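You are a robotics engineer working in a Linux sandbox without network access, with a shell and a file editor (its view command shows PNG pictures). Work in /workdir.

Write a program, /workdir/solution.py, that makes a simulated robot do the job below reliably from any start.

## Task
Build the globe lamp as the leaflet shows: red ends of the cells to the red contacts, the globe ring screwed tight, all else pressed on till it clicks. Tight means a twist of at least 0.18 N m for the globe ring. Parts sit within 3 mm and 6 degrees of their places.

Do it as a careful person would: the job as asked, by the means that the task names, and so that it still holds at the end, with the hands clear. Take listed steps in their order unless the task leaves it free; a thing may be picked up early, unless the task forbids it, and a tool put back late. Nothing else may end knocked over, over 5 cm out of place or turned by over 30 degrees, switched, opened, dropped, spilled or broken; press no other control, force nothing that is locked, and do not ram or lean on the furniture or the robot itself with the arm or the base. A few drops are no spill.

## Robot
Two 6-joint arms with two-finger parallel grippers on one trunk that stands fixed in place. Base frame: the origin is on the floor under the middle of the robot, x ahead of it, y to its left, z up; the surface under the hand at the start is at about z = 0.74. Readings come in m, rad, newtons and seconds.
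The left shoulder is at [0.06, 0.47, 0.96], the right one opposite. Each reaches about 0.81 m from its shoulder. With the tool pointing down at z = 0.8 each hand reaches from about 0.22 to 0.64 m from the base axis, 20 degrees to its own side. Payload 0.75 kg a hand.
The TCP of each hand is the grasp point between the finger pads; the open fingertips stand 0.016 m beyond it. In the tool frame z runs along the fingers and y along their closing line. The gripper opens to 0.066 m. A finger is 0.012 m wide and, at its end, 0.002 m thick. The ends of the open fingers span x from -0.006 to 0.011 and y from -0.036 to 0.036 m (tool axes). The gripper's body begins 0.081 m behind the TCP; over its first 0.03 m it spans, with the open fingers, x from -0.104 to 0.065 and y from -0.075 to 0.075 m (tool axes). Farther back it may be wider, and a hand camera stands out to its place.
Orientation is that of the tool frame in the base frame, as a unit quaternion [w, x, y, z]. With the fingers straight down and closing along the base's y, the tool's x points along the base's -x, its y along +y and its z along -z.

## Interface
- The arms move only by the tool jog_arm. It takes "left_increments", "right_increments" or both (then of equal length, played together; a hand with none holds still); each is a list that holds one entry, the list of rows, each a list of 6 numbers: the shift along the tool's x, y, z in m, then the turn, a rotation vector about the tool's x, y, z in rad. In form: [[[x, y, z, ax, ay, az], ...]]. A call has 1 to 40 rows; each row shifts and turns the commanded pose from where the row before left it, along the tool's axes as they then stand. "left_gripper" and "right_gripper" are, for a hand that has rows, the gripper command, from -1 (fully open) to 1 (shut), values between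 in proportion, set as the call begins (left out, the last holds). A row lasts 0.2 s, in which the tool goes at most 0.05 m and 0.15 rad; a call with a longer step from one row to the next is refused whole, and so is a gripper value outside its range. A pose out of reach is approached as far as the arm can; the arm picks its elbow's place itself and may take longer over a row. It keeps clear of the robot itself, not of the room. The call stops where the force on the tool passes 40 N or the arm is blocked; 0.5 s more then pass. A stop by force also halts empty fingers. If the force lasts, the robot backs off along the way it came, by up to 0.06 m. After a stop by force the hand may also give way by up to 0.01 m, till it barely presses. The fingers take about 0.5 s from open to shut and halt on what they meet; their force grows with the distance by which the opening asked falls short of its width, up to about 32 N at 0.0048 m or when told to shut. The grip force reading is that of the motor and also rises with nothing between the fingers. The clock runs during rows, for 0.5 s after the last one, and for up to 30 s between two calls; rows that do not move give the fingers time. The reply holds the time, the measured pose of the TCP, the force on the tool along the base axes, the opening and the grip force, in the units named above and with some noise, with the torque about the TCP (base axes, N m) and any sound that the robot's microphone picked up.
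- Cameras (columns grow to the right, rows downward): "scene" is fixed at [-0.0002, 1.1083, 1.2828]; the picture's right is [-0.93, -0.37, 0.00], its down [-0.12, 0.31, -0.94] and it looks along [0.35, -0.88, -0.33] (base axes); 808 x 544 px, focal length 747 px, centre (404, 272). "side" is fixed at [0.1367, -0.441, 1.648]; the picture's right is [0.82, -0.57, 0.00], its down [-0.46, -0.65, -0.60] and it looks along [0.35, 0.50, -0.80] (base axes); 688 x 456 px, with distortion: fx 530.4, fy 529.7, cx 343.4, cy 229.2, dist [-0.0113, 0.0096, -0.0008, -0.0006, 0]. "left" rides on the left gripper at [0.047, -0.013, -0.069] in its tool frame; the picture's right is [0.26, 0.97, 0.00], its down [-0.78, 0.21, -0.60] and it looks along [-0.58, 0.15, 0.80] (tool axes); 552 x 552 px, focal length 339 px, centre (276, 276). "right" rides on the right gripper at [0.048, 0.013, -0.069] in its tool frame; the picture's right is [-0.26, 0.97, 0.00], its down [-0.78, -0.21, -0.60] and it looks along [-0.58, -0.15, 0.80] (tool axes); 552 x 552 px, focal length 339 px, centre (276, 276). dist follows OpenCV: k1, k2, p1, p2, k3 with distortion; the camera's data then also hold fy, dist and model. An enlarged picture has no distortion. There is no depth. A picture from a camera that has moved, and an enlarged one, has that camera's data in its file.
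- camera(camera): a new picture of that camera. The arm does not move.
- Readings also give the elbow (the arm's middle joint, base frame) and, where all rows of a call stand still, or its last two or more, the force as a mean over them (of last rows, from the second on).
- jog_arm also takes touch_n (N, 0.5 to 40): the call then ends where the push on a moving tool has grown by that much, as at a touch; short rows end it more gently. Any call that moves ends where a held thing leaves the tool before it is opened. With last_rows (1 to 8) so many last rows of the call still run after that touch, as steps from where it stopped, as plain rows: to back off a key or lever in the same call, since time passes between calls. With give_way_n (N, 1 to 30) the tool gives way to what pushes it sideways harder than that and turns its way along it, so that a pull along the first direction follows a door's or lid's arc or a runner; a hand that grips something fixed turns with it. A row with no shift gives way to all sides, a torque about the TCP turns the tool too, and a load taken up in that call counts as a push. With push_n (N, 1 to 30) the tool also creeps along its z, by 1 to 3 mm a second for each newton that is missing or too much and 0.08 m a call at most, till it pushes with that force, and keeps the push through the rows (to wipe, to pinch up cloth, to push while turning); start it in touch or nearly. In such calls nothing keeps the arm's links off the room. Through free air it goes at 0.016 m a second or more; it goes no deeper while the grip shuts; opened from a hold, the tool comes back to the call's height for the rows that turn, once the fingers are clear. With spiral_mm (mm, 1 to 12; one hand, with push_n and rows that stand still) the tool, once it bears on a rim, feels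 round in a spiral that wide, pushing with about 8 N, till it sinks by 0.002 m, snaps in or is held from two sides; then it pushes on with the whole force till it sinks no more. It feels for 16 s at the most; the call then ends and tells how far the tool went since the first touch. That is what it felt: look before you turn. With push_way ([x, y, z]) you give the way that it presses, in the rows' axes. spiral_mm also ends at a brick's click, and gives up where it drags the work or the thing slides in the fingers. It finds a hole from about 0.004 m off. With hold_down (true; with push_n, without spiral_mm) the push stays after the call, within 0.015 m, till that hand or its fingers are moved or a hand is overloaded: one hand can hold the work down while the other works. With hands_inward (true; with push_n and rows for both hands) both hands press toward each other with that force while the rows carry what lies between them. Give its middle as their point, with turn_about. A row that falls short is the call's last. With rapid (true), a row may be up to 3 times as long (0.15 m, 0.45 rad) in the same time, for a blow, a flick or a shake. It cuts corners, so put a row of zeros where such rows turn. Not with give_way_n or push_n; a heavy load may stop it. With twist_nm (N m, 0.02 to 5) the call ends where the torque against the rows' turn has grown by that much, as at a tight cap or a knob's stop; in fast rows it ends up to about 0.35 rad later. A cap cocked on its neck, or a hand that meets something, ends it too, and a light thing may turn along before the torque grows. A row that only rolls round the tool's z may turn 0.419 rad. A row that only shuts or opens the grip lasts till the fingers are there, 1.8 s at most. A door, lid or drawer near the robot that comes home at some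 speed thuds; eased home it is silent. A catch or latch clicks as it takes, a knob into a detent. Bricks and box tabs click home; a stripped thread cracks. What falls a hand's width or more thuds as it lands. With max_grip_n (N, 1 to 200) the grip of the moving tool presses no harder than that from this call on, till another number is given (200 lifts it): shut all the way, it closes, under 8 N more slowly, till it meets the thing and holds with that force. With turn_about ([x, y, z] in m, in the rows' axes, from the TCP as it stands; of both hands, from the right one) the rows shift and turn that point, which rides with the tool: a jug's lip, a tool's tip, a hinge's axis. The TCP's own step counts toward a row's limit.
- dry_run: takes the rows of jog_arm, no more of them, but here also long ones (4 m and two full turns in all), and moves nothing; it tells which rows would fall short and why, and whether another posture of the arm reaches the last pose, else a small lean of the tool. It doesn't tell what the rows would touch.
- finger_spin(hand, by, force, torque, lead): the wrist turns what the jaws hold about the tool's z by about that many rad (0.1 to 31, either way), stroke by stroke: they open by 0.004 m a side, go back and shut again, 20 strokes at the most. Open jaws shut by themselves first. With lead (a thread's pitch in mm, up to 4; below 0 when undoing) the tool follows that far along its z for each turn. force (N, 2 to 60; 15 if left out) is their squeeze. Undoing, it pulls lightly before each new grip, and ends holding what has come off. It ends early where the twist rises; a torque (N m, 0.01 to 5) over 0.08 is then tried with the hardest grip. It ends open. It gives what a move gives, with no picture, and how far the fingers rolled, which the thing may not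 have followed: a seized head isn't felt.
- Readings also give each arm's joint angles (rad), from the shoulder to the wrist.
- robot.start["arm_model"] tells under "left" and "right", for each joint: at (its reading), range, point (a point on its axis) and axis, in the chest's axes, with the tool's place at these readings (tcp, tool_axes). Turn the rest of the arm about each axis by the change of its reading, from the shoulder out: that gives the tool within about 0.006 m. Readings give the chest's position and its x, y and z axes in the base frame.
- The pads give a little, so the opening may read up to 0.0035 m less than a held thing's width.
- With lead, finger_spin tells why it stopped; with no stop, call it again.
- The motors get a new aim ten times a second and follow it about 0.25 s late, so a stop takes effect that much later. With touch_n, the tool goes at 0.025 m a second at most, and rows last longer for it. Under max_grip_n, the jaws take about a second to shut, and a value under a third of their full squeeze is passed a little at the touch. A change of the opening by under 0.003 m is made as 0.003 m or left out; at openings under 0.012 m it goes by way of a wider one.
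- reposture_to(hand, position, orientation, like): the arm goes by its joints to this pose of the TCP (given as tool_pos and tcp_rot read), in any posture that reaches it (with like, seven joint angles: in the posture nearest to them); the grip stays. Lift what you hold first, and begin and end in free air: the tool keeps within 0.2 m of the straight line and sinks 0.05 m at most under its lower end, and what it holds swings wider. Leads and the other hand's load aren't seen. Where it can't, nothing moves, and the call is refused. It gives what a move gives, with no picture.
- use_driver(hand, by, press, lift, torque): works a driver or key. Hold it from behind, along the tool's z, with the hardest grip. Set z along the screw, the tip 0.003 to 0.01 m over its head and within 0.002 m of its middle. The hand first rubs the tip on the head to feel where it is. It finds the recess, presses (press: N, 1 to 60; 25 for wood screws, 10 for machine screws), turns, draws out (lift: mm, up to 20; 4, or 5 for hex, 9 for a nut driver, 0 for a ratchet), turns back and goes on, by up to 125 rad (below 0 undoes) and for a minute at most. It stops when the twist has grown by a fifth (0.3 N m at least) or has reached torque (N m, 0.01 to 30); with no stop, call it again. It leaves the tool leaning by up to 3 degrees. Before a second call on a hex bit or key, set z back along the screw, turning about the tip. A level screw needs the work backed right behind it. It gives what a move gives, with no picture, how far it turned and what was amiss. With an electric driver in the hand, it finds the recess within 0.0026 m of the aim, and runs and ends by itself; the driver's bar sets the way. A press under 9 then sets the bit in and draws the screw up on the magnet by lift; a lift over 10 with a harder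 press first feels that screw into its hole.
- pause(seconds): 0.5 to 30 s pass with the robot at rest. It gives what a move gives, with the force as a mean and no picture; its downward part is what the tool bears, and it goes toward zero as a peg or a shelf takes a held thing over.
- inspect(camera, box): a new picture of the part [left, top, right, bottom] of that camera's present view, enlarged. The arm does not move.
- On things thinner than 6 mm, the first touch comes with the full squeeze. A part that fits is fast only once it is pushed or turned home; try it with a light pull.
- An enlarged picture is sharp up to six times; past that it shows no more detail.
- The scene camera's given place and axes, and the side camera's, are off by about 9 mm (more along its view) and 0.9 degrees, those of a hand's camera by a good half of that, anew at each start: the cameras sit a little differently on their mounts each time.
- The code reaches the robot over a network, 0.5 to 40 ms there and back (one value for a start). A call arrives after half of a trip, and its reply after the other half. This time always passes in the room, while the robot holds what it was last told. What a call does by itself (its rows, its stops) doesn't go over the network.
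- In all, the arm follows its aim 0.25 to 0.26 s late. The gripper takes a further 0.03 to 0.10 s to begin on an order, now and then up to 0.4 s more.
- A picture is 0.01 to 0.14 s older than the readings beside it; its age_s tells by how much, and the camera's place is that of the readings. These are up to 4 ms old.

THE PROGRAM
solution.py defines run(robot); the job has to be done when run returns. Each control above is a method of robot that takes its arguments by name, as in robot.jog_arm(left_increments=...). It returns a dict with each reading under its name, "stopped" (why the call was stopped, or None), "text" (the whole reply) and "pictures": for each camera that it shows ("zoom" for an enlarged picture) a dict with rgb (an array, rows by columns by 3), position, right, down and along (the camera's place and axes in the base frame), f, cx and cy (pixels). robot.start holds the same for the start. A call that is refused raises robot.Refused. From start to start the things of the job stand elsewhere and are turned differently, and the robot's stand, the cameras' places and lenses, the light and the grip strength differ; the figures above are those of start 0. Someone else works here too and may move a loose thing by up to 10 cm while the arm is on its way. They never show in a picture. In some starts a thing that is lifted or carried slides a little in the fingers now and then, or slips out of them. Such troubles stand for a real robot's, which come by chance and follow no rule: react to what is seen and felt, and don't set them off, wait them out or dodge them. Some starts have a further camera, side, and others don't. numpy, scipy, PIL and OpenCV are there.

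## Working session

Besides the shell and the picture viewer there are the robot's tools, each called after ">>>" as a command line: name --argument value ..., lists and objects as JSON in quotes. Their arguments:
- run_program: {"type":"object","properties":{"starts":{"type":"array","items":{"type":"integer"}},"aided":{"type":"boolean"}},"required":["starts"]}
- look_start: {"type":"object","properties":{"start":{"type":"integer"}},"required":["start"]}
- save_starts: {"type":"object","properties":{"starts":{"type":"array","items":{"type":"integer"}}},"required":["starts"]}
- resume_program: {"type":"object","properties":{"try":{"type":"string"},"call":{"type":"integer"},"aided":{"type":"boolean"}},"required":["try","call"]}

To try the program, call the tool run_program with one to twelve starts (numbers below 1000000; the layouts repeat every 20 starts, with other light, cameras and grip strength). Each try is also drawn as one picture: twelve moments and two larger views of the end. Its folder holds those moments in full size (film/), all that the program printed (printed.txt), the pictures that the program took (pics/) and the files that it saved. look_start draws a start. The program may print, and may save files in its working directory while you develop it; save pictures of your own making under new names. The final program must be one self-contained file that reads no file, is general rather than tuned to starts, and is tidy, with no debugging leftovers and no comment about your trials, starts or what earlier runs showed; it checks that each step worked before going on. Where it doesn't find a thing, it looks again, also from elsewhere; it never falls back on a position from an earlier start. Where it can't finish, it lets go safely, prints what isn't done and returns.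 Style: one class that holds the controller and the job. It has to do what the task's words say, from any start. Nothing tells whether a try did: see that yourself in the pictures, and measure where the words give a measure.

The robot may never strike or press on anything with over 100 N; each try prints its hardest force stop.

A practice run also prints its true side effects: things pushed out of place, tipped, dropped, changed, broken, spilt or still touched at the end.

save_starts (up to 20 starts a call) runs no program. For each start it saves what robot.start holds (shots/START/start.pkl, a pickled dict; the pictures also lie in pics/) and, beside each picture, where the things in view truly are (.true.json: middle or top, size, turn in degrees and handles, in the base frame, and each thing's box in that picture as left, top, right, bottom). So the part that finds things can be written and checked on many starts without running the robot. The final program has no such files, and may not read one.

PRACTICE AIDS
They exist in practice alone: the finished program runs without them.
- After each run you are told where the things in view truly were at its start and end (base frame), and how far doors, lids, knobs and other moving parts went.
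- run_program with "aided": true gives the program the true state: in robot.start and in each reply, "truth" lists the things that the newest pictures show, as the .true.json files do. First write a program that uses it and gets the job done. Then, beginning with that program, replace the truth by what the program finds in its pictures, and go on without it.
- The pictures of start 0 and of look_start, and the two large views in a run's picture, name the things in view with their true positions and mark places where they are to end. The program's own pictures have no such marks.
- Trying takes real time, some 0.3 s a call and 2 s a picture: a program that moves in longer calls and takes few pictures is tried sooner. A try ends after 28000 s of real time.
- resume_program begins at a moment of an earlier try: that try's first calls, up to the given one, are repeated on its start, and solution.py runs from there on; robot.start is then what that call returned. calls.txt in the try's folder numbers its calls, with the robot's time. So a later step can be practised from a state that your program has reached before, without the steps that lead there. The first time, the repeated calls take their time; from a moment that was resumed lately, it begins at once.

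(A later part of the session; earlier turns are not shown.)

View /workdir/runs/044_start116/film.png

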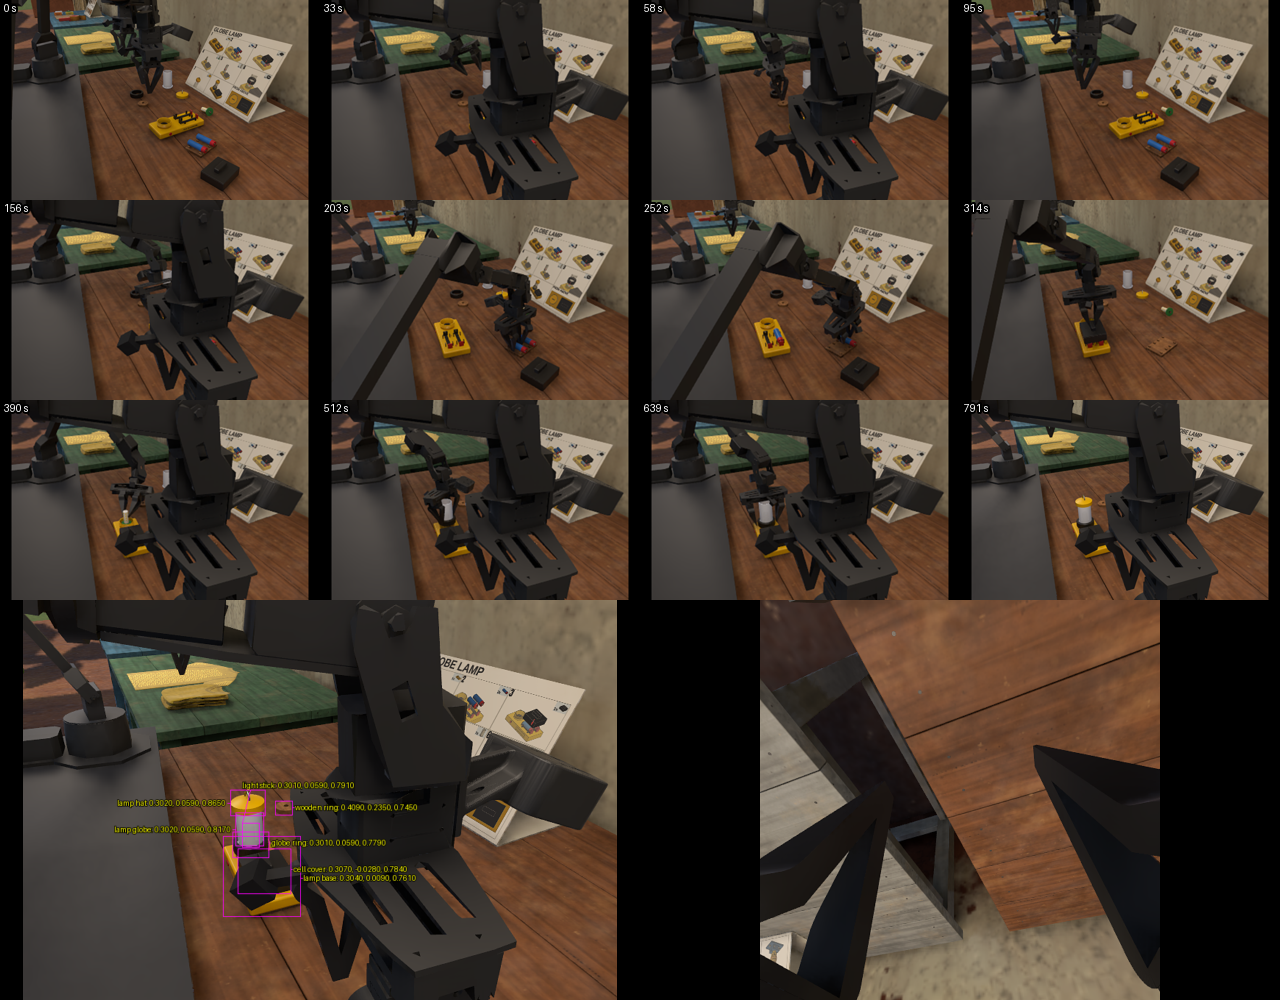

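```bash
cd /workdir; sed -n 520,960p solution.py
```

```text
    """Which faces of a shape are wide, black and seen at such a slant that they mirror the table."""
    corners, normals = faces_of(mesh, T)
    slant = (unit(normals) * unit(view.C[:3, 3] - corners.mean(1))).sum(1)
    wide = np.linalg.norm(normals, axis=1) > (30 * MM) ** 2
    return wide & (mesh.colours == BLACK) & (slant > 0.02) & (slant < 0.25)


def edge_points(view, mesh, T):
    """Evenly spaced points on a shape's outline and colour edges in the free part of a view, with their normals."""
    pixels, depth, front = drawn(view, mesh, T)
    facing, colours = front[mesh.sides], mesh.colours[mesh.sides]
    shown = (facing[:, 0] != facing[:, 1]) | (facing[:, 0] & (colours[:, 0] != colours[:, 1]))
    edges = mesh.ends[shown & ~mirroring(view, mesh, T)[mesh.sides].any(1)]
    edges = edges[depth[edges].min(1) > 0.015]
    along = pixels[edges[:, 1]] - pixels[edges[:, 0]]
    length = np.r_[0, np.cumsum(np.linalg.norm(along, axis=1) + 1e-9)]
    index = np.interp(np.arange(0.5, length[-1], 2.5), length, np.arange(len(length)))
    fraction, index = index % 1, index.astype(int)
    shares = np.c_[1 - fraction, fraction] / depth[edges[index]]
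    points = (mesh.points[edges[index]] * shares[..., None]).sum(1) / shares.sum(1)[:, None]
    spots = project(view, apply(T, points))[0].astype(int)
    keep = (spots > 4).all(1) & (spots < np.array(view.rgb.shape[1::-1]) - 5).all(1)
    keep[keep] = view.free[spots[keep, 1], spots[keep, 0]]
    return points[keep], unit(along[index[keep]])[:, ::-1] * (1, -1)


def outline(view, mesh, T, others, count=200):
    """Points on a shape's visible colour edges, with their normals in the picture and the colours on both sides."""
    points, normals = edge_points(view, mesh, T)
    spots, depth = project(view, apply(T, points))
    keep, colours = np.zeros(len(points), bool), np.zeros((3, len(points)), int)
    for some in np.array_split(np.argsort(np.arange(len(points)) * 0.618034 % 1), len(points) // 250 + 1):
        if len(some) and keep.sum() < count:
            across = np.vstack([spots[some] + shift * normals[some] for shift in (-1.6, 0, 1.6)])
            colours[:, some], nearest = (x.reshape(3, -1) for x in first_hits(view, [(mesh, T), *others], across))
            contrast = np.linalg.norm(TONES[colours[2, some]] - TONES[colours[0, some]], axis=1)
            keep[some] = (nearest[1] > depth[some] - 1.5 * MM) & (contrast > 0.1)
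    return points[keep], normals[keep], colours[::2, keep]


def edge_strengths(image, spots, normals, steps, offsets):
    """How much of the expected colour step the picture shows at each offset along each normal."""
    total = 0
    for sideways in (-1, 0, 1):
        track = (spots + sideways * normals[:, ::-1] * (1, -1))[:, None] + normals[:, None] * offsets[:, None]
        after, before = (cv2.remap(image, (track + s * normals[:, None]).astype(np.float32), None,
                                   cv2.INTER_LINEAR, borderMode=cv2.BORDER_REPLICATE) for s in (1, -1))
        total = total + ((after - before) * steps[:, None]).sum(2) / 3
    return np.maximum(total / (steps ** 2).sum(1)[:, None], 0)


def edge_terms(view, T, contour, blur):
    """For each outline point the way to the picture's edge (px), its weight, and its derivative by T."""
    points, normals, (behind, ahead) = contour
    image, palette = (view.tones, TONES) if blur > 2 else (view.tints, tints(PALETTE))
    world = apply(T, points)
    spots, depth = project(view, world)
    offsets = np.arange(-3 * blur - 2, 3 * blur + 2.1, 0.5)
    strength = edge_strengths(image, spots, normals, palette[ahead] - palette[behind], offsets)
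    before, middle, after = strength[:, :-2], strength[:, 1:-1], strength[:, 2:]
    peak = offsets[1:-1] + 0.25 * (before - after) / np.minimum(before - 2 * middle + after, -1e-6)
    vote = ((middle > before) & (middle >= after)) * np.minimum(middle / 0.35, 1) ** 2 * middle ** 0.5
    vote = vote * np.exp(-0.5 * (peak / blur) ** 2)
    outward = ((spots - view.K[:2, 2]) * normals).sum(1)
    slope = (normals @ view.C[:3, :2].T * view.K[0, 0] - outward[:, None] * view.C[:3, 2]) / depth[:, None]
    return ((vote * peak).sum(1) / (vote.sum(1) + 1e-9), vote.sum(1) / (vote.sum(1) + 0.08),
            np.c_[slope, np.cross(world - T[:3, 3], slope)])


def fit(views, mesh, T, spread, others=(), search=6 * MM):
    """Moves a shape from pose T onto its edges in the views. The spread says how far it may go, as a
    6 x 6 factor of the covariance of its twist. Gives the pose and the share of the outline that was found."""
    guess, prior = T, inv(spread @ spread.T)
    sizes = [view.K[0, 0] / max(project(view, T[:3, 3])[1], 0.07) for view in views]
    found = np.zeros(0)
    for blur in np.geomspace(search, 0.2 * MM, 5):
        contours = [outline(view, mesh, T, others) for view in views]
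        for _ in range(4):
            H, g, found = prior.copy(), prior @ gap(guess, T), np.zeros(0)
            for view, contour, size in zip(views, contours, sizes):
                if len(contour[0]) >= 10:
                    pixels = max(blur * size, 0.9)
                    way, weight, J = edge_terms(view, T, contour, pixels)
                    found = np.r_[found, weight > 0.5]
                    weight = weight * min(1, 60 / len(way)) / pixels ** 2
                    H, g = H + (J.T * weight) @ J, g + (J.T * weight) @ way
            T = nudged(T, np.linalg.solve(H, g))
    return T, found.mean() if len(found) >= 40 else 0.0


def free_to(shift, turn, axes=np.eye(3)):
    """A spread for fit: shifts (mm) along and turns (degrees) about the given axes."""
    return np.kron(np.eye(2), axes) * np.r_[np.ones(3) * shift * MM, np.radians(np.ones(3) * turn)]


def prepare(view):
    """Adds a view's colour tones, balanced on the table's colour, and where the fingers leave it free."""
    balanced = cv2.GaussianBlur(view.rgb, (0, 0), 0.6) * (PALETTE[WOOD] / view.arm.table_colour)
    view.tones, view.tints = tones(balanced), tints(balanced)
    view.free = clear_of(view, fingers_of(view))
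    return view


# ---------------------------------------------------------------- the lamp's parts (sizes in mm)
# Each part stands on its frame's origin; the cells' z runs to their red end, the base's x to its red contacts.

def base_solids():
    neck = pose((-50, 0, 0))
    solids = [block((0, 0, 12), (180, 82.5, 24), YELLOW, 4.5),
              moved(lathe([(22, 24, YELLOW), (24, 24, YELLOW), (24, 42, YELLOW), (22, 42, YELLOW)]), neck),
              moved(lathe([(5, 24, BLACK), (11.5, 24, BLACK), (11.5, 30, BLACK), (5, 30, BLACK)], 24), neck)]
    for y in (-17, 17):
        solids += [block((38, y, 25.15), (59.6, 9.3, 2.3), BLACK)]
        solids += [block((38 + x, y, 32), (2.2, 13.2, 16), colour) for x, colour in ((35, RED), (-35, BLACK))]
        solids += [block((38 + x, y + side, 30), (5, 1.7, 12), BLACK) for x in (-22, 22) for side in (-10.8, 10.8)]
    return solids


def hat_solids():
    wire = 1.6 * np.array([(np.cos(a), np.sin(a)) for a in np.arange(6) * np.pi / 3])
    hoops = [np.c_[(9.2 + wire[:, 0]) * np.cos(a), wire[:, 1], 17.7 + (12.4 + wire[:, 0]) * np.sin(a)]
             for a in np.linspace(0, np.pi, 7)]
    cap = lathe([(0, 0, YELLOW), (27, 0, YELLOW), (27, 11.3, YELLOW), (8, 18.6, YELLOW), (0, 18.6, YELLOW)])
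    return [cap] + [hull(np.vstack(pair), STEEL) for pair in zip(hoops, hoops[1:])]


SHAPES = {
    "base": shape(*base_solids()),
    "cell": shape(lathe([(0, -32.5, BLUE), (9.05, -32.5, BLUE), (9.05, 18.7, RED), (9.05, 31, RED), (3.7, 31, STEEL),
                         (3.7, 32.4, STEEL), (0, 32.4, STEEL)], 24)),
    "cover": shape(block((0, 0, 13.15), (81.2, 66.8, 26.3), BLACK, 0.8), block((0, 0, 30.8), (43, 13, 17), BLACK, 2.5)),
    "stick": shape(lathe([(0, -4.6, STEEL), (3.3, -4.6, STEEL), (4.3, -1.6, STEEL), (4.3, 0, GREEN), (16.45, 0, GREEN),
                          (16.45, 3.3, GREEN), (8.6, 3.3, WHITE), (8.6, 44.6, WHITE), (6.6, 46.6, WHITE),
                          (0, 46.6, WHITE)], 28)),
    "globe": shape(lathe([(r, z, WHITE) for r, z in ((18.3, 0), (19.7, 0), (21.1, 4.9), (24.6, 4.9), (24.6, 8.3),
                                                     (21.1, 8.3), (21.1, 78), (20.1, 80), (18.3, 80))])),
    "ring": shape(lathe([(r, z, BLACK) for r, z in ((26.2, 0), (29.2, 0), (29.2, 16.5), (28.2, 17.5), (21.6, 17.5),
                                                    (21.6, 14.5), (26.2, 14.5))])),
    "hat": shape(*hat_solids()),
    "leaflet": shape(*[block((0, 96.5 + 5 * k, 4.4 + 17.3 * k), (440, 193 - 10 * k, 17.3), WHITE) for k in range(16)]),
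    "wooden ring": shape(lathe([(0, 0, PALE_WOOD), (21.8, 0, PALE_WOOD), (21.8, 10, PALE_WOOD), (4.8, 10, DARK),
                                (0, 10, DARK)], 28)),
    "cell rest": shape(block((0, 0, 4), (60, 42, 8), PALE_WOOD),
                       *[block((x, y, 10.5), (7, 4, 5), PALE_WOOD) for x in (-20, 20) for y in (-11, 11)]),
}
ROUND = None


def lies(height=0.0, tilt=0.0):
    """The pose of a part that rests on the table, tilted by so many degrees."""
    return pose(Z * (TABLE + height * MM), Y * np.radians(tilt))


def on_neck(height):
    return pose(np.array([-50, 0, height]) * MM)


def hold(point, way, width, floor=0.0, short=0.0):
    """Where the pads go, along which axis they close (any, if ROUND), how wide the part is there, the height of what
    lies below them, and how far they stay short of the point."""
    return np.array(point) * MM, way, width * MM, floor * MM, short * MM


def part(holds=(), rests=(lies(),), seats=(), turns=1, gate=0.0, proud=0.0, lean=0.0, press=None):
    """How a part is handled.

    holds: where it can be gripped, best first
    rests: how it may lie on the table
    seats: its places on the base, each of which takes it in so many turns
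    gate: how far above its seat it begins to enter
    proud: how far above its seat it may rest once it has entered
    lean: by how many degrees the hand may lean as it pushes
    press: where the fingertips can press on it, if it clicks home
    """
    return SimpleNamespace(holds=holds, rests=rests, seats=seats, turns=turns, gate=gate * MM, proud=proud * MM,
                           lean=np.radians(lean), press=press)


PARTS = {
    "base": part([hold((-50, 0, 34), ROUND, 48, 24)]),
    "cell": part([hold((0, 0, 0), ROUND, 18, short=-2)], [lies(9.05, 90), lies(17, 90)],
                 [pose(np.array([38, y, 36]) * MM, Y * np.pi / 2) for y in (17, -17)],
                 gate=15, proud=9, lean=30, press=hold((-9, 0, 0), Z, 0)),
    "cover": part([hold((0, 0, 33), Y, 13, 26.3), hold((0, 0, 33), X, 43, 26.3)], [lies()],
                  [pose(np.array([38, 0, 24]) * MM)], 2, gate=17, proud=5, lean=35, press=hold((0, 0, 39.3), X, 0)),
    "stick": part([hold((0, 0, 27), ROUND, 17), hold((0, 0, 1.6), ROUND, 33), hold((0, 0, 1.6), Z, 4, short=15),
                   *[hold((-2, -6 * slant, 22), (-0.187, slant, 1), 52) for slant in (0, -0.45, 0.45, -0.75, 0.75)]],
                  [lies(16.2, 100.6)], [on_neck(30)], 24,
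                  gate=6, proud=3, lean=62, press=hold((0, 0, 46.6), ROUND, 0)),
    "globe": part([hold((0, 0, 17), ROUND, 42, 8.3)], [lies(), lies(24.7, 92.8)], [on_neck(37.1)], 24,
                  gate=6.5, proud=2.5, lean=35),
    "ring": part([hold((0, 0, 8), ROUND, 58)], [lies()], [on_neck(36.2)], 24, gate=69, proud=60, lean=12),
    "hat": part([hold((0, 0, 7), ROUND, 54)], [lies()], [on_neck(108.7)], 2,
                gate=10, proud=5, lean=30, press=hold((0, 0, 16), Y, 26)),
    "wooden ring": part(),
}
RING_HOME, THREAD_PITCH = 30.6 * MM, 2 * MM


def new_thing(kind, T=None):
    """What is known of a thing: its pose T, whether that is lost, and what has happened to it."""
    return SimpleNamespace(kind=kind, mesh=SHAPES[kind], T=T, lost=T is None,
                           handled=False, fallen=False, failed_approaches=[], failed_grips=[])


# ---------------------------------------------------------------- room for the hand, and ways to grip

PAD, TIP, LENS = np.array([(3.6, 0, 11), (3.5, 0, 15.6), (47, 0, -69)]) * MM
FULL_OPENING, PLAY = 66 * MM, 14 * MM
GRID_CORNER, GRID_STEP, GRID_SHAPE = np.array([-0.1, -0.9]), 2 * MM, (600, 900)
STAND = (shape(block((0, 0, 48), (410, 1600, 96), BLACK)), flat(0, 0))
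LEANS = np.radians(np.r_[-56:57:8, -52, 52])
RELAY_COST = 1.5
SPARE = np.array([0.2, 0.1, 0.2, 0.4, 0.2, 0.35])


def lattice(*ranges):
    return np.stack(np.meshgrid(*(np.linspace(*r) for r in ranges)), -1).reshape(-1, len(ranges))


def finger_section(z):
    """A finger's back, front and outside at a tool z."""
    return [np.interp(-z / MM, (-15.6, 27, 81), row) * MM for row in ((-2, -17, -37), (9, 20, 32), (2.2, 20, 42))]


FINGER_POINTS = np.vstack([lattice((back, front, 3), (0, outside, 2), (z, z, 1))
                           for z in np.array([15.6, 9, 2, -6, -16, -27, -39, -58, -81]) * MM
                           for back, front, outside in [finger_section(z)]])
BODY_POINTS = np.vstack([lattice((-40, 40, 4), (-75, 75, 7), (-111, -81, 2)),
                         lattice((42, 66, 2), (-24, 24, 3), (-85, -62, 2)),
                         lattice((-112, -64, 3), (-25, 25, 3), (-140, -98, 2)),
                         lattice((-40, 40, 2), (-40, 40, 3), (-240, -150, 3))]) * MM


def fingers_at(opening):
    return np.vstack([(FINGER_POINTS + Y * opening / 2) * (1, side, 1) for side in (1, -1)])


def opening_for(width, play=PLAY):
    return np.minimum(width + play, FULL_OPENING)


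def letting_go(width):
    return opening_for(width, 8 * MM)


def placed(poses, points):
    """The points as each of the poses carries them."""
    return points @ np.swapaxes(poses[..., :3, :3], -1, -2) + poses[..., None, :3, 3]


def middle_of(mesh):
    return (mesh.points.min(0) + mesh.points.max(0)) / 2


def box_of(mesh, spacing):
    """Points all through the box round a shape."""
    return lattice(*[(a, b, int((b - a) / spacing) + 2) for a, b in zip(mesh.points.min(0), mesh.points.max(0))])


def top_of(thing):
    return apply(thing.T, thing.mesh.points)[:, 2].max()


def cells_of(points):
    cells = np.round((np.asarray(points)[..., :2] - GRID_CORNER) / GRID_STEP).astype(int)
    return tuple(np.clip(cells[..., k], 0, GRID_SHAPE[k] - 1) for k in (0, 1))


def relief(scene):
    """The height of a scene and the robot's stand, on a grid over the table."""
    heights = np.full(GRID_SHAPE, TABLE, np.float32)
    surfaces = [faces_of(mesh, T) for mesh, T in scene + [STAND]]
    faces = np.vstack([corners[normals[:, 2] > 1e-9] for corners, normals in surfaces])
    faces = faces[np.argsort(faces[..., 2].max(1))]
    for corners, top in zip(np.dstack(cells_of(faces)[::-1]).astype(np.int32), faces[..., 2].max(1)):
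        cv2.fillConvexPoly(heights, corners, float(top))
    return heights


def room_in(scene):
    """A scene's relief, widened by each of some margins (mm)."""
    heights = relief(scene)
    return {margin: cv2.dilate(heights, cv2.getStructuringElement(cv2.MORPH_ELLIPSE, (margin + 1,) * 2))
            for margin in (0, 2, 10, 24)}


def headroom(heights, points):
    """How far sets of points stay above a relief."""
    return (points[..., 2] - heights[cells_of(points)]).min(-1)


def strain(arm, tools):
    """What it costs an arm to work at each tool pose; infinite where it can't."""
    (q, reach), (low, high) = postures(arm, tools), joint_limits(arm)
    spare = (np.minimum(q - low, high - q) / SPARE).min(-1)
    cost = (np.maximum(reach - 0.5, 0) / 0.08) ** 2 + 0.5 * (lean_of(tools) / 0.6) ** 2 + 0.02 * q[..., 5] ** 2
    return np.where((spare > 0.1) & (reach > 0.2), cost + 3 * np.maximum(1 - spare, 0) ** 2, np.inf)


def crowding(tools, openings, room):
    """What it costs that the hand comes near other things; infinite where it would touch them."""
    cost = np.zeros(len(tools))
    for opening in np.unique(openings):
        mine = openings == opening
        fingers, body = placed(tools[mine], fingers_at(opening)), placed(tools[mine], BODY_POINTS)
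        near = 0.3 * (headroom(room[10], fingers) < MM) + 0.3 * (headroom(room[24], body) < 15 * MM)
        cost[mine] = np.where((headroom(room[2], fingers) < MM) | (headroom(room[10], body) < 6 * MM), np.inf, near)
    return cost


def effort(arm, tools, openings, room):
    """The strain and crowding of each tool pose, with the forearm kept off the scene too."""
    cost = strain(arm, tools)
    able = np.isfinite(cost)
    wrist = placed(tools[able], -Z[None] * arm.hand_length)
    forearm = wrist + (arm.shoulder - wrist) * np.linspace(0.08, 0.4, 5)[:, None]
    cost[able] += np.where(headroom(room[24], forearm) < 0.05, np.inf, crowding(tools[able], openings[able], room))
    return cost


def lying(T):
    return abs(T[2, 2]) < 0.6


def level(T):
    return T[2, 2] > np.cos(np.radians(3))


def alike(A, B):
    return (np.abs(gap(A, B)) < np.repeat([0.008, 0.15], 3)).all()


def circle(count):
    return np.arange(count) * 2 * np.pi / count


def spins(count):
    return np.array([pose(turn=Z * angle) for angle in circle(count)])


def leaning_tools(closing, leans):
    """Tool poses at the origin for each closing axis and each lean about it."""
    y = np.repeat(closing, len(leans), 0)
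    down, leans = unit(y * y[:, 2:] - Z), np.tile(leans, len(closing))[:, None]
    z = down * np.cos(leans) + np.cross(y, down) * np.sin(leans)
    tools = np.tile(np.eye(4), (len(y), 1, 1))
    tools[:, :3, :3] = np.dstack([np.cross(y, z), y, z])
    return tools


def closing_axes(way, T):
    if way is ROUND:
        first, count = (unit(np.cross(Z, T[:3, 2])), 48) if lying(T) else (T[:3, 1], 24)
        axes = Rotation.from_rotvec(np.outer(circle(count), T[:3, 2])).apply(first)
    else:
        axes = np.outer((1, -1), T[:3, :3] @ unit(np.array(way)))
    return axes[np.abs(axes[:, 2]) < 0.55]


def grasps(thing, T):
    """The ways to hold a thing at pose T: the tool's pose, the same in the thing's frame, the width and a cost.
    A lying thing's frame is rolled so that the fingers close along its y."""
    found = []
    for point, way, width, floor, short in PARTS[thing.kind].holds:
        tools = leaning_tools(closing_axes(way, T), LEANS)
        tools[:, :3, 3] = apply(T, point) - tools[:, :3, :3] @ (PAD + Z * short)
        floor, upright = (apply(T, thing.mesh.points)[:, 2].min(), tools) if lying(T) else (floor, inv(T) @ tools)
        lowest = placed(upright, fingers_at(opening_for(width)))[..., 2].min(1)
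        shallow = np.maximum(floor + 1.6 * MM - lowest, 0) / np.maximum(-upright[:, 2, 2], 0.1)
        tools[:, :3, 3] -= shallow[:, None] * tools[:, :3, 2]
        held = inv(T) @ tools
        x, y, z = np.moveaxis(placed(inv(held), thing.mesh.points), 2, 0)
        back, front, outside = finger_section(z)
        beside = (np.abs(y) > width / 2 + 1.5 * MM) & (np.abs(y) < opening_for(width) / 2 + outside)
        in_the_way = beside & (x > back - MM) & (x < front + MM) & (z < TIP[2]) & (z > -0.081)
        good = (shallow + min(short, 0) < 3.2 * MM) & ~in_the_way.any(1)
        if lying(T) and way is ROUND:
            held = np.array([pose(turn=Z * np.arctan(G[0, 1] / G[1, 1])) @ G for G in held])
        lever = tools[:, :3, 1] @ np.cross(T[:3, :3] @ (middle_of(thing.mesh) - point), Z)
        blinding = ((x > LENS[0] - 0.011) & (np.hypot(x - LENS[0], z - LENS[2]) < 0.04)).any(1)
        cost = 0.3 * bool(found) + 0.1 * shallow / MM + 2 * tools[:, 2, 1] ** 2 + (lever / 0.035) ** 2 + 2.5 * blinding
        for failed in thing.failed_approaches:
            cost += 0.3 * (tools[:, :3, 0] @ failed[:3, 0] > 0.75)
        for failed in thing.failed_grips:
            cost += 0.3 * (np.abs(held[:, 2, :3] - failed[2, :3]).max(1) < 0.1)
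        found.append([a[good] for a in (tools, held, np.full(len(good), width), cost)])
    return [np.concatenate(column) for column in zip(*found)]


def above(thing, tools, spare=0.02):
    """The tool poses, lifted till the fingertips clear a thing."""
    return lifted(tools, top_of(thing) + spare + TIP[2] - tools[..., 2, 3])


def some_of_each(order, widths, count):
    """Of grasps in some order, the first ones of each width."""
    return np.concatenate([order[widths[order] == width][:count] for width in np.unique(widths)] or [order])


def picks(arms, thing, room, play=PLAY):
    """For each arm, the grasps with which it can take a thing where it lies, or the one that holds it now.
    Where the thing is hemmed in, the fingers open less and may edge in past its neighbours."""
    for arm in arms:
        if arm.load is thing:
            return [SimpleNamespace(arm=arm, tools=thing.T @ arm.held[None], held=arm.held[None],
                                    widths=np.array([arm.width]), costs=np.zeros(1), play=play, slack=0.15)]
    tools, held, widths, costs = grasps(thing, thing.T)
    own = cv2.dilate(relief([(thing.mesh, thing.T)]), np.ones((5, 5), np.uint8))
    costs = np.where(headroom(own, placed(tools, BODY_POINTS)) < 6 * MM, np.inf, costs)
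    found, openings = [], opening_for(widths, play)
    for arm in arms:
        cost = costs + effort(arm, tools, openings, room) + 0.1 * effort(arm, above(thing, tools), openings, room)
        best = some_of_each(np.argsort(cost)[:np.isfinite(cost).sum()], widths, 150)
        found.append(SimpleNamespace(arm=arm, tools=tools[best], held=held[best], widths=widths[best],
                                     costs=cost[best], play=play, slack=0.0))
    if play == PLAY and not any(len(option.costs) for option in found):
        return picks(arms, thing, {**room, 2: np.maximum(room[0] - 0.02, room_in([])[2])}, 5 * MM)
    return found


def cheapest_move(options, goals, room, lean=1.0, extra=0.0):
    """The best arm, grasp and goal for carrying a thing to one of some poses, each with an extra cost."""
    best = SimpleNamespace(cost=np.inf)
    for option in options:
        tools = goals[:, None] @ option.held
        askew = np.maximum(lean_of(tools) - lean, np.abs(tools[..., 2, 1]) - 0.2) > option.slack
        fixed = np.where(askew, np.inf, option.costs + np.reshape(extra, (-1, 1)))
        rough = fixed + strain(option.arm, tools)
        i, j = np.unravel_index(np.argsort(rough, None)[:min(np.isfinite(rough).sum(), 1500)], rough.shape)
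        if len(i):
            ends = raised(tools[i, j], 0.02 * option.slack)
            cost = fixed[i, j] + effort(option.arm, ends, letting_go(option.widths[j]), room)
            cost += 0.1 * strain(option.arm, raised(tools[i, j], 0.04))
            k = cost.argmin()
            if cost[k] < best.cost:
                best = SimpleNamespace(cost=cost[k], arm=option.arm, tool=option.tools[j[k]], held=option.held[j[k]],
                                       width=option.widths[j[k]], play=option.play, goal=goals[i[k]])
    return best
```

```bash
cd /workdir; sed -n 960,1440p solution.py
```

```text
def free_spots(thing, rest, room):
    """Poses at which a thing could be put on the table, and the cost of their nearness to other things."""
    places = np.array([pose(place) for place in lattice((0.26, 0.61, 15), (-0.35, 0.35, 29), (0, 0, 1))])
    spots = (places[:, None] @ spins(12) @ rest).reshape(-1, 4, 4)
    free = cv2.distanceTransform((room[0] < TABLE + MM).astype(np.uint8), cv2.DIST_L2, 5) * GRID_STEP
    clear = free[cells_of(placed(spots, box_of(thing.mesh, 0.03)))].min(1)
    return spots[clear > 0.018], (np.maximum(0.06 - clear[clear > 0.018], 0) / 0.045) ** 2


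def table_grasps(thing, rests):
    """Some of the grasps that the bare table allows, and for each rest which of them it allows."""
    def square(tools, widths):
        return np.isfinite(crowding(tools, opening_for(widths), bare)) & (np.abs(tools[:, 2, 1]) < 0.1)

    bare, found, rests = room_in([]), [], [flat(0.6, 0, 0, 0) @ rest for rest in rests]
    for rest in rests:
        tools, held, widths, costs = grasps(thing, rest)
        some = some_of_each(np.random.default_rng(0).permutation(np.flatnonzero(square(tools, widths))), widths, 80)
        found.append((held[some], widths[some], costs[some]))
    held, widths, costs = (np.concatenate(column) for column in zip(*found))
    return held, widths, costs, [square(rest @ held, widths) & (lean_of(rest @ held) < 1) for rest in rests]


def relay_spots(arms, thing, seats, room):
    """Where a part could be put down to be gripped anew, and what it would cost from there to its seat."""
    spec = PARTS[thing.kind]
    rests = spec.rests if lying(thing.T) and not lying(spec.rests[0]) else spec.rests[:1]
    held, widths, costs, allowed = table_grasps(thing, rests)
    ends, openings = (seats[:, None] @ held).reshape(-1, 4, 4), np.tile(letting_go(widths), len(seats))
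    onward = np.hstack([np.where(lean_of(ends) > spec.lean, np.inf, effort(arm, ends, openings, room))
                        .reshape(len(seats), -1).min(0) for arm in arms])
    spots, nearness = zip(*[free_spots(thing, rest, room) for rest in rests])
    strains = np.vstack([np.hstack([np.where(ok, strain(arm, some[:, None] @ held) + costs, np.inf) for arm in arms])
                         for some, ok in zip(spots, allowed)])
    for _ in range(3):
        values = (strains + onward).min(1) + np.concatenate(nearness) + RELAY_COST
        onward = np.minimum(onward, (strains + values[:, None]).min(0))
    best = np.argsort(values)[:1500]
    return np.concatenate(spots)[best], values[best]


def mounting_costs(arms, thing, options, bases):
    """Roughly what it would cost to bring a part to its seat, for each of some poses of the base."""
    spec, bare = PARTS[thing.kind], room_in([(SHAPES["base"], flat(0.6, 0))])
    held, widths, costs, _ = table_grasps(thing, spec.rests[:1])
    relay = RELAY_COST * (2.5 if thing.kind == "cell" else 1)
    total = np.full(len(bases), 30.0)
    for option in options + [SimpleNamespace(arm=arm, held=held, widths=widths, costs=costs + relay) for arm in arms]:
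        tools = ((spec.seats[0] @ spins(spec.turns))[:, None] @ option.held).reshape(-1, 4, 4)
        cost = crowding(flat(0.6, 0) @ tools, np.tile(letting_go(option.widths), spec.turns), bare)
        cost += np.where(lean_of(tools) > spec.lean, np.inf, np.tile(option.costs, spec.turns))
        some = np.argsort(cost + np.random.default_rng(0).random(len(cost)))[:min(np.isfinite(cost).sum(), 40)]
        if len(some):
            total = np.minimum(total, (strain(option.arm, bases[:, None] @ tools[some]) + cost[some]).min(1))
    return total


def next_move(arms, thing, seat, room, relays=3):
    """How a part goes on: straight to its seat, or first to a spot where it can be gripped anew."""
    spec = PARTS[thing.kind]
    options, seats = picks(arms, thing, room), seat @ spins(spec.turns)
    best = cheapest_move(options, seats, room, spec.lean)
    best.final = True
    if relays and best.cost > RELAY_COST + 0.5:
        spots, values = relay_spots(arms, thing, seats, room)
        for _ in range(relays ** 2):
            move = cheapest_move(options, spots, room, extra=values)
            if move.cost > best.cost - 0.4 or move.cost == np.inf:
                break
            there = new_thing(thing.kind, move.goal)
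            apart = np.abs(spots - move.goal)[:, :3].max(1) @ (1, 1, 1, 25)
            extra = RELAY_COST + next_move(arms, there, seat, room, relays - 1).cost - values[apart.argmin()]
            values[apart < 1.3] += np.clip(extra, 0.1, 3)
            move.cost, move.final = move.cost + max(extra, 0), False
            best = min(best, move, key=lambda m: m.cost)
    return best


def base_move(arms, base, parts, room):
    """The move that takes the base to where the parts go on most easily, and what it would cost to leave it."""
    spots, nearness = free_spots(base, lies(), room(base))
    spots, cost = np.concatenate([spots, base.T[None]]), np.r_[3 * nearness, 1 if level(base.T) else np.inf]
    cost += (spots[:, 1, 3] / 0.25) ** 2
    for thing in parts:
        cost += mounting_costs(arms, thing, picks(arms, thing, room(thing)), spots)
    cost += 3 * np.min([strain(arm, ring_grip(arm, spots @ PARTS["ring"].seats[0])) for arm in arms], axis=0)
    best = np.argsort(cost[:-1])[:600]
    return cheapest_move(picks(arms, base, room(base)), spots[best], room(base), extra=cost[best]), cost[-1]


def ring_grip(arm, rings):
    """The upright tool poses that hold rings on their axis, with the wrist in the middle of its roll."""
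    tools = np.zeros_like(rings)
    tools[..., 3] = rings[..., 3] + (0, 0, 20.5 * MM, 0)
    tools[..., :3, 0] = unit((arm.shoulder - rings[..., :3, 3]) * (1, 1, 0))
    tools[..., :3, 1], tools[..., :3, 2] = np.cross(-Z, tools[..., :3, 0]), -Z
    return tools


# ---------------------------------------------------------------- finding things on the table

# The bounds of each colour's three tones, in the palette's order.
BOUNDS = np.float32([((0.3, 0.62), (0.14, 0.4), (2, 3.1)), ((0.1, 0.7), (0.45, 9), (0, 9)),
                     ((-0.1, 0.34), (-0.07, 0.19), (0, 2.68)), ((-0.1, 0.3), (-0.07, 0.24), (2.68, 9)),
                     ((-9, 0.1), (-9, -0.07), (0, 9)), ((0.7, 9), (-9, 0.45), (0, 9)), ((-9, 0.05), (0.12, 9), (0, 9)),
                     ((0.3, 0.6), (0.18, 0.42), (2.7, 9)), ((-0.1, 0.3), (-0.07, 0.45), (0, 9)),
                     ((-0.1, 0.7), (-0.07, 0.45), (0, 2.4))])
SEARCH_STEP = 3
LOOKALIKES = {"cover": [pose(turn=Z * np.pi / 2)], "cell": [pose(-Z * 14 * MM, X * np.pi)]}


def halved(view):
    """A view at half its size, free only where it looks down at the table."""
    small = SimpleNamespace(rgb=cv2.pyrDown(view.rgb), tones=cv2.pyrDown(view.tones), C=view.C,
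                            K=np.diag([0.5, 0.5, 1]) @ view.K)
    small.free = view.free[::2, ::2] & steep(small, 0.35)
    return small


def likeness(seen, colour, sheen=0.0, shade=0.0):
    """How well tones agree with a colour, which sheen or shade may make that much brighter or darker."""
    low, high = BOUNDS[colour, :, 0] - np.float32(Z * shade), BOUNDS[colour, :, 1] + np.float32(Z * sheen)
    shares = [np.minimum(seen[..., k] - low[..., k], high[..., k] - seen[..., k]) / softness
              for k, softness in enumerate((0.08, 0.06, 0.25))]
    return np.clip(np.min(shares, axis=0) + 0.5, 0, 1)


def coloured(mesh, colour):
    return SimpleNamespace(points=mesh.points, faces=mesh.faces[mesh.colours == colour])


def colour_maps(views, colour, heights, hiders=()):
    """For each height, a map of the share of the views that show a colour there."""
    shown = np.zeros((len(heights), *np.array(MAP_SHAPE) // SEARCH_STEP, 2), np.float32)
    for view in views:
        usable = (view.free & (silhouette(view, hiders) == 0)).astype(np.float32)
        both = cv2.merge([likeness(view.tones, colour) * usable, usable])
        for layer, z in enumerate(heights):
            shown[layer] += to_map(view, both, z, SEARCH_STEP)
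    return shown[..., 0] / (shown[..., 1] + 0.1)


def probes(mesh, rest, count=60):
    """Groups (colour, weight, points) of a resting shape; the last lies round it and must not show its colour."""
    (corners, normals), random = faces_of(mesh, rest), np.random.default_rng(0)
    area = np.linalg.norm(normals, axis=1) * (unit(normals)[:, 2] > -0.2)
    shares, groups = np.sqrt(np.bincount(mesh.colours, area)), []
    for colour in np.flatnonzero(shares):
        mine = area * (mesh.colours == colour)
        faces = corners[random.choice(len(area), count, p=mine / mine.sum())]
        points = (faces * random.dirichlet((1, 1, 1), count)[..., None]).sum(1)
        groups.append((colour, shares[colour] / shares.sum(), points))
    rim = np.vstack([corners.reshape(-1, 3)[:, :2] + 8 * MM * rot(Z * k * np.pi / 4)[0, :2] for k in range(8)])
    rim = rim[np.tile(ConvexHull(rim).vertices, 2)]
    way = np.r_[0, np.cumsum(np.linalg.norm(np.diff(rim, axis=0), axis=1))]
    around = [np.interp(np.linspace(0, way[len(rim) // 2], count), way, rim[:, k]) for k in (0, 1)]
    return groups + [(shares.argmax(), -1, np.c_[np.transpose(around), np.full(count, corners[..., 2].min() + 6 * MM)])]


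def leaflet_probes():
    face = lattice((-0.205, 0.205, 42), (0.004, 0.008, 2), (TABLE + 0.005, TABLE + 0.005, 1))
    beside = lattice((-0.222, 0.222, 2), (0.005, 0.03, 6), (TABLE, TABLE, 1))
    beside[:, 2] += 1.7 * beside[:, 1]
    return [(WHITE, 1, face), (WHITE, -1, np.vstack([beside, face[::2] - (0, 0.012, 0.005)]))]


def sweep(views, wanted, yaws, known):
    """Slides and turns groups of probes over the whole table; gives the best score and that motion.
    Colours that the known scene may show don't count."""
    pad, groups = 80, []
    for colour, weight, points in wanted:
        heights, layers = np.unique(np.round(points[:, 2] / 0.005) * 0.005, return_inverse=True)
        hiders = [(mesh if mesh is SHAPES["leaflet"] else coloured(mesh, colour), T) for mesh, T in known]
        maps = np.pad(colour_maps(views, colour, heights, hiders), ((0, 0), (pad, pad), (pad, pad)))
        groups.append((maps if weight > 0 else 1 - maps, abs(weight), layers, points))
    rows, cols = np.array(MAP_SHAPE) // SEARCH_STEP
    x, y = np.moveaxis(map_points(SEARCH_STEP)[:rows, :cols, :2], 2, 0)
    allowed, best = (x > 0.2) & (np.hypot((x - 0.3) / 0.58, y / 0.62) < 1), (-1, None)
    for yaw in yaws:
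        score = allowed.astype(np.float32)
        for maps, weight, layers, points in groups:
            total = np.zeros_like(score)
            shifts = np.round(points @ rot(Z * yaw).T / (SEARCH_STEP * MAP_STEP)).astype(int) + pad
            for layer, (i, j, _) in zip(layers, shifts):
                total += maps[layer, i:i + rows, j:j + cols]
            score *= (total / len(points) + 0.01) ** np.float32(weight)
        k = score.argmax()
        if score.flat[k] > best[0]:
            best = score.flat[k], flat(x.flat[k], y.flat[k], yaw, 0)
    return best


def agreement(views, mesh, T, others):
    """The share of a shape's visible surface at which the pictures show its colours."""
    shares = []
    for view in views:
        pixels = np.clip(project(view, apply(T, mesh.points))[0], 0, np.array(view.rgb.shape[1::-1]) - 1)
        spots = lattice(*zip(pixels.min(0), pixels.max(0), (24, 24))).astype(int)
        colours, depth = first_hits(view, [(mesh, T)], spots)
        seen = (depth < first_hits(view, others, spots)[1]) & view.free[spots[:, 1], spots[:, 0]]
        backlit = view.C[2, 2] > -0.3
        shares += list(likeness(view.tones[spots[:, 1], spots[:, 0]], colours, 0.25, 1.5 * backlit)[seen])
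    return np.sum(shares) / (len(shares) + 3)


def loop_turned(views, T):
    """The hat's pose, turned so that its loop lies where the pictures show no yellow."""
    turns = T @ spins(180)[np.r_[-45:45]]
    angle, darkness = np.linspace(0.4, np.pi - 0.4, 21), np.zeros(len(turns))
    wire = placed(turns, np.c_[9.2 * np.cos(angle), 0 * angle, 17.7 + 12.4 * np.sin(angle)] * MM)
    for view in views:
        blurred = cv2.GaussianBlur(view.tones[..., 1], (0, 0), max(view.K[0, 0] * MM / project(view, T[:3, 3])[1], 0.5))
        darkness -= cv2.remap(blurred, project(view, wire)[0].astype(np.float32), None, cv2.INTER_LINEAR).sum(1)
    return turns[darkness.argmax()]


def match(views, thing, spread, others, search=6):
    """Fits a thing to the views; gives its pose and how well its edges and colours agree with them."""
    T, share = fit(views, thing.mesh, thing.T, spread, others, search * MM)
    return T, np.sqrt(share * agreement(views, thing.mesh, T, others))


def likeliest(found):
    """The pose and quality of the best among entries (score, pose, quality)."""
    return max(found, key=lambda entry: entry[0])[1:]


def match_resting(views, thing, others, search):
    """Fits a thing that may have shifted by so many mm, or farther if that fits clearly better."""
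    def within(reach, guess=thing):
        return match(views, guess, free_to([reach, reach, rise], [tilt, tilt, reach]), others, reach)

    rise, tilt = (3, 4) if thing.fallen else (0.4, 1.0 if lying(thing.T) else 0.1)
    T, quality = within(search)
    found = [(max(quality, GOOD_MATCH - 0.05) + 0.05, T, quality)]
    if quality < 0.75:
        T, quality = within(1.5)
        found.append((quality, T, quality))
        for along in (0, -25, 25, -50, 50) if thing.kind == "base" else (0,):
            T, quality = within(15, SimpleNamespace(mesh=thing.mesh, T=thing.T @ pose(X * along * MM)))
            found.append((quality - 0.1, T, quality))
    return likeliest(found)


def match_held(view, thing, tool, others):
    """Fits a thing in the fingers. It is taken to have slid or swung there only if that fits clearly better."""
    T, quality = match([view], thing, free_to([2, 0.3, 2], [1, 4, 1], tool[:3, :3]), others, 2)
    found = [(quality + 0.1, T, quality)]
    for swing in (0,) if quality > 0.65 else (0, -0.4, 0.4, -0.8, 0.8, -1.2, 1.2):
        swung = SimpleNamespace(mesh=thing.mesh, T=tool @ pose(PAD, Y * swing) @ inv(tool @ pose(PAD)) @ thing.T)
        T, quality = match([view], swung, free_to([8, 0.3, 8], [1, 15, 1], tool[:3, :3]), others, 8)
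        found.append((quality - 0.05 * bool(swing), T, quality))
    return likeliest(found)


def in_sight(view, thing, others, least=80):
    """Whether a view should show enough of a thing's outline to fit it."""
    return len(outline(view, thing.mesh, thing.T, others)[0]) > least


def nearest_views(views, point, count=5):
    """The views that show a point from nearest, clear of the fingers and the picture's edge."""
    def nearness(view):
        pixel, depth = project(view, point)
        inside = (pixel > 20).all() and (pixel < np.array(view.rgb.shape[1::-1]) - 20).all()
        return (inside and view.free[int(pixel[1]), int(pixel[0])]) / depth
    return sorted((view for view in views if nearness(view) > 0), key=nearness)[-count:]


def match_near(views, mesh, T, spread, others, search=6):
    near = nearest_views(views, apply(T, middle_of(mesh)))
    return match(near, SimpleNamespace(mesh=mesh, T=T), spread, others, search)


def locate(views, thing, rests, others):
    """Looks for a thing all over the table; gives its likeliest pose and how well that matches."""
    small, found = [halved(view) for view in views], []
    for rest in rests:
        score, motion = sweep(small, probes(thing.mesh, rest), circle(72 if thing.kind == "base" else 36), others)
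        for turn in [np.eye(4)] + LOOKALIKES.get(thing.kind, []):
            T, quality = match_near(views, thing.mesh, motion @ rest @ turn, free_to([8, 8, 0.5], [1, 1, 10]), others)
            found.append((score * quality, T, quality))
            if lying(rest):
                T, quality = match_near(views, thing.mesh, T, free_to(4, [8, 8, 5]), others, 4)
                found.append((score * (quality - 0.04), T, quality))
    return likeliest(found)


def locate_fallen(views, thing, others):
    """As locate, for a part that may also lie on top of something, or lean on it."""
    rests = PARTS[thing.kind].rests
    T, quality = locate(views, thing, [*rests, raised(rests[0], 24 * MM), raised(rests[0], 38 * MM)], others)
    found = [(quality + 0.06, T, quality)]
    tilts = [rot(Z * way) @ X * angle for angle in (0.35, 0.75) for way in circle(6)]
    for start in (T, thing.T) if quality < 0.8 else ():
        middle = apply(start, middle_of(thing.mesh))
        for tilt in [0 * X] + tilts:
            guess = pose(middle, tilt) @ pose(-middle) @ start
            guess = raised(guess, max(TABLE - apply(guess, thing.mesh.points)[:, 2].min(), 0))
            guess, share = match_near(views, thing.mesh, guess, free_to(8, 15), others, 8)
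            found.append((share, guess, share))
    return likeliest(found)


# ---------------------------------------------------------------- the controller and the job

# Where the left hand looks over the table (the right one mirrors it): x, y, z, then yaw, lean and its way in degrees.
SURVEY = [(0.27, 0.50, 1.00, 0, 0, 0), (0.40, 0.42, 0.95, 70, 15, -90), (0.46, 0.42, 0.91, -100, 20, 60),
          (0.50, 0.32, 0.98, -10, 5, 180), (0.28, 0.30, 0.90, 20, 18, 160), (0.45, 0.22, 0.89, -140, 25, -20),
          (0.27, 0.15, 1.02, 0, 8, 150), (0.46, 0.12, 0.97, 0, 8, -60), (0.36, 0.08, 0.89, 60, 22, -110),
          (0.29, 0.00, 0.95, -50, 0, 0), (0.49, 0.02, 0.90, -110, 33, -45), (0.36, 0.03, 0.90, -10, 15, 10)]
# For each joint: by how much its aim leads it as it turns back or on (rad), its stiffness (N m / rad), its least step.
LAGS = np.array([(-3, -26, -8, -4, -3, -3), (1.5, 10, 4, 0, 2, 3)]) * 0.001
STIFFNESS = np.array([43, 200, 300, 10.4, 37, 10.4])
LEAST_MOVE = np.array([0.6, 1.5, 1.5, 1.5, 1.5, 4]) * 0.001
ORIGIN = np.zeros(3)
EASY_REACH = 0.58
GOOD_MATCH = 0.45
LIGHT_PUSH, STEADY_PUSH, FIRM_PUSH = 14, 19, 34
SEAT_SHIFTS = [pose(np.array([x, y, 0]) * 1.6 * MM) for x, y in ((0, 0), (0, 0), (1, 0), (0, 1), (-1, 0), (0, -1))]
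TIGHT_TWIST, AMPLE_TWIST, WRIST_ROLL = 0.21, 0.28, 2.65


def slip_of(arm):
    """How far the pads have slid and turned on the load since it was gripped, in the tool's axes."""
    return gap(inv(arm.first_held) @ arm.held @ pose(PAD), pose(PAD))


def unswung(arm):
    """The tool's pose on its load once the table has turned that back in the fingers."""
    slip = slip_of(arm)
    return arm.first_held @ pose(PAD + slip[:3], np.clip(slip[3:], -0.1, 0.1)) @ pose(-PAD)


def aloft(arm, T, height):
    """A tool pose raised to a height, and drawn in so far that a nearly straight arm needn't stretch for it."""
    high = raised(T, max(height - T[2, 3], 0))
    excess = postures(arm, high)[1] - max(postures(arm, T)[1], EASY_REACH)
    return pose(unit((arm.shoulder - T[:3, 3]) * (1, 1, 0)) * np.clip(excess, 0, 0.02)) @ high


def survey_poses(arm):
    return [downward((x, y * arm.side, z), *np.radians([yaw * arm.side, lean, towards * arm.side]))
            for x, y, z, yaw, lean, towards in SURVEY]


class LampBuilder:
    """Drives the arms and builds the lamp. A step that goes wrong raises RuntimeError, and is then tried anew."""

    def __init__(self, robot):
        self.robot, self.reply = robot, robot.start
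        self.mishaps = (RuntimeError, ValueError, cv2.error, robot.Refused)
        self.arms = [self.new_arm("left", 1), self.new_arm("right", -1)]
        self.things, self.base, self.base_spot = [], new_thing("base"), None
        self.clicked, self.running_twists = False, []

    # ------------------------------------------------------------ readings

    def new_arm(self, name, side):
        start = self.robot.start
        model = start["arm_model"][name]
        chest = pose(start["chest position"], np.transpose(start["chest axes"]))
        arm = SimpleNamespace(name=name, side=side, at=np.take(model["at"], JOINTS),
                              range=np.take(model["range"], JOINTS, 0), errors=np.zeros(len(ERROR_SPREAD)),
                              axes=unit(np.take(model["axis"], JOINTS, 0)) @ chest[:3, :3].T,
                              points=apply(chest, np.take(model["point"], JOINTS, 0)),
                              tool_at=chest @ pose(model["tcp"], np.transpose(model["tool_axes"])),
                              lags=LAGS.copy(), load=None)
        arm.shoulder, arm.aim = arm.points[1], arm.at.copy()
        arm.hand_length = np.linalg.norm(arm.tool_at[:3, 3] - arm.points[4])
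        arm.mount = inv(arm.tool_at) @ self.read_camera(start["pictures"][name])
        return arm

    @staticmethod
    def read_camera(picture):
        return pose(picture["position"], np.transpose([picture[k] for k in ("right", "down", "along")]))

    def reading(self, arm, name):
        return np.array(self.reply[f"{arm.name}_{name}"])

    def joints(self, arm):
        """The joint angles that best agree with the rounded readings of joints and tool."""
        q = self.reading(arm, "joint angles")[JOINTS]
        turn = Rotation.from_quat(np.roll(self.reading(arm, "tcp_rot"), -1))
        read = pose(self.reading(arm, "tool_pos"), turn.as_matrix())
        T, axes, points = chain(arm, q)
        weight = np.repeat([4.0, 0.5], 3)
        J = twists(axes, points, T[:3, 3]) * weight[:, None]
        return q + np.linalg.solve(J.T @ J + np.eye(6), J.T @ (gap(read, T) * weight))

    def tool(self, arm):
        return true_chain(arm, self.joints(arm))[0]

    def twist(self, arm):
        """The torque against a turn about the tool's z."""
        return -self.reading(arm, "ft_torque") @ chain(arm, self.joints(arm))[0][:3, 2]

    # ------------------------------------------------------------ moving

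    def send(self, arm, aims, **options):
        """Sends motor aims as rows of tool increments; tells whether they all ran."""
        way = [arm.aim]
        for aim in aims:
            step = gap(chain(arm, aim)[0], chain(arm, way[-1])[0])
            count = int(max(np.linalg.norm(step[:3]) / 0.046, np.linalg.norm(step[3:]) / 0.14)) + 1
            way += list(np.linspace(way[-1], aim, count + 1)[1:])
        poses = [chain(arm, q)[0] for q in way]
        steps = [inv(a) @ b for a, b in zip(poses, poses[1:])]
        rows = [np.r_[step[:3, 3], rotvec(step)].tolist() for step in steps]
        for first in range(0, len(rows), 40):
            self.reply = self.robot.jog_arm(**{arm.name + "_increments": [rows[first:first + 40]]}, **options)
            self.clicked |= "snap" in str(self.reply.get("heard"))
            arm.aim = self.joints(arm) if self.reply["stopped"] else way[min(first + 40, len(rows))]
            if arm.load and not arm.load.lost:
                if "left the tool" in self.reply["text"] or self.reading(arm, "opening") < max(arm.width - 6 * MM, MM):
                    arm.load.T = self.tool(arm) @ inv(arm.held)
                    self.lose(arm.load, "slipped out of the fingers")
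            if self.reply["stopped"]:
                return False
        return True

    def follow(self, arm, path, free=True):
        """Takes the joints along a path, leading each by the lag at which friction lets it go.
        Where the hand ends in free air, it learns those lags."""
        q = self.joints(arm)
        lag, aims, way, turned = arm.aim - q, [], np.zeros(6), q
        for point in path:
            moving = np.abs(point - q) > LEAST_MOVE
            turned = np.where(moving & (np.sign(point - q) != way), q, turned)
            way = np.where(moving, np.sign(point - q), way)
            edge = np.where(way > 0, arm.lags[1], arm.lags[0])
            if aims:
                lag = np.where(moving, edge, lag)
            else:
                lag = np.where(moving & ((edge - lag) * way > 0), edge, lag)
                aims.append(q + lag - moving * way * LEAST_MOVE)
            q = np.where(moving, point, q)
            aims.append(q + lag)
        if not self.send(arm, aims) and free:
            raise RuntimeError(self.reply["stopped"])
        after = self.joints(arm)
        for j in np.flatnonzero(way * free):
            side = int(way[j] > 0)
            surprise = arm.aim[j] - after[j] - arm.lags[side, j]
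            stuck = (after - turned)[j] / (q - turned)[j] < 0.3
            common = surprise - np.clip(surprise, -0.004, 0.004)
            arm.lags[:, j] += 0.8 * common * (not stuck)
            arm.lags[side, j] += 0.8 * surprise if stuck else 0.35 * (surprise - common)
        middle, half = arm.lags.mean(0), np.diff(LAGS, axis=0)[0] / 2
        arm.lags = middle + np.outer((-1, 1), np.clip(np.diff(arm.lags, axis=0)[0] / 2, 0.4 * half, 1.5 * half + 0.003))

    def glide(self, arm, T, step, free=True):
        self.follow(arm, line(arm, self.joints(arm), T, step), free)

    def settle(self, arm, T, point, within, tries=14):
        """Nudges the joints till a point of the tool is within so many mm of where T puts it.
        The longer the joints stick and slip, the less it asks; it gives up where the hand rests on something."""
        within = np.array([within, within, 1.5, 18, 18, 18]) * 0.001
        for done in range(tries):
            q = self.joints(arm)
            now, axes, points = true_chain(arm, q)
            miss = gap(T @ pose(point), now @ pose(point)) / within
            resting = done > 3 and self.reading(arm, "ft_force")[2] > LIGHT_PUSH
            if resting or np.abs(miss).max() < max(0.7 + 0.1 * done, 1):
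                return
            if np.abs(miss * within)[:3].max() > 0.015:
                raise RuntimeError("the hand didn't get to its place")
            J = twists(axes, points, apply(now, point)) / within[:, None]
            used, step = np.zeros(6, bool), np.zeros(6)
            while np.abs(miss - J @ step).max() > 0.45 and not used.all():
                gain = (J.T @ (miss - J @ step)) ** 2 / (J ** 2).sum(0) * (1, 0.5, 0.7, 1, 1, 1)
                used[np.where(used, -1, gain).argmax()] = True
                step[used] = np.linalg.lstsq(J[:, used], miss, rcond=None)[0]
            self.follow(arm, [np.clip(q + step, *joint_limits(arm))])

    def clearance(self, arm, tools):
        """How far the hand and its load would stay above everything at each tool pose."""
        points = [fingers_at(self.reading(arm, "opening")), BODY_POINTS]
        if arm.load:
            points.append(apply(inv(arm.held), box_of(arm.load.mesh, 0.014)))
```

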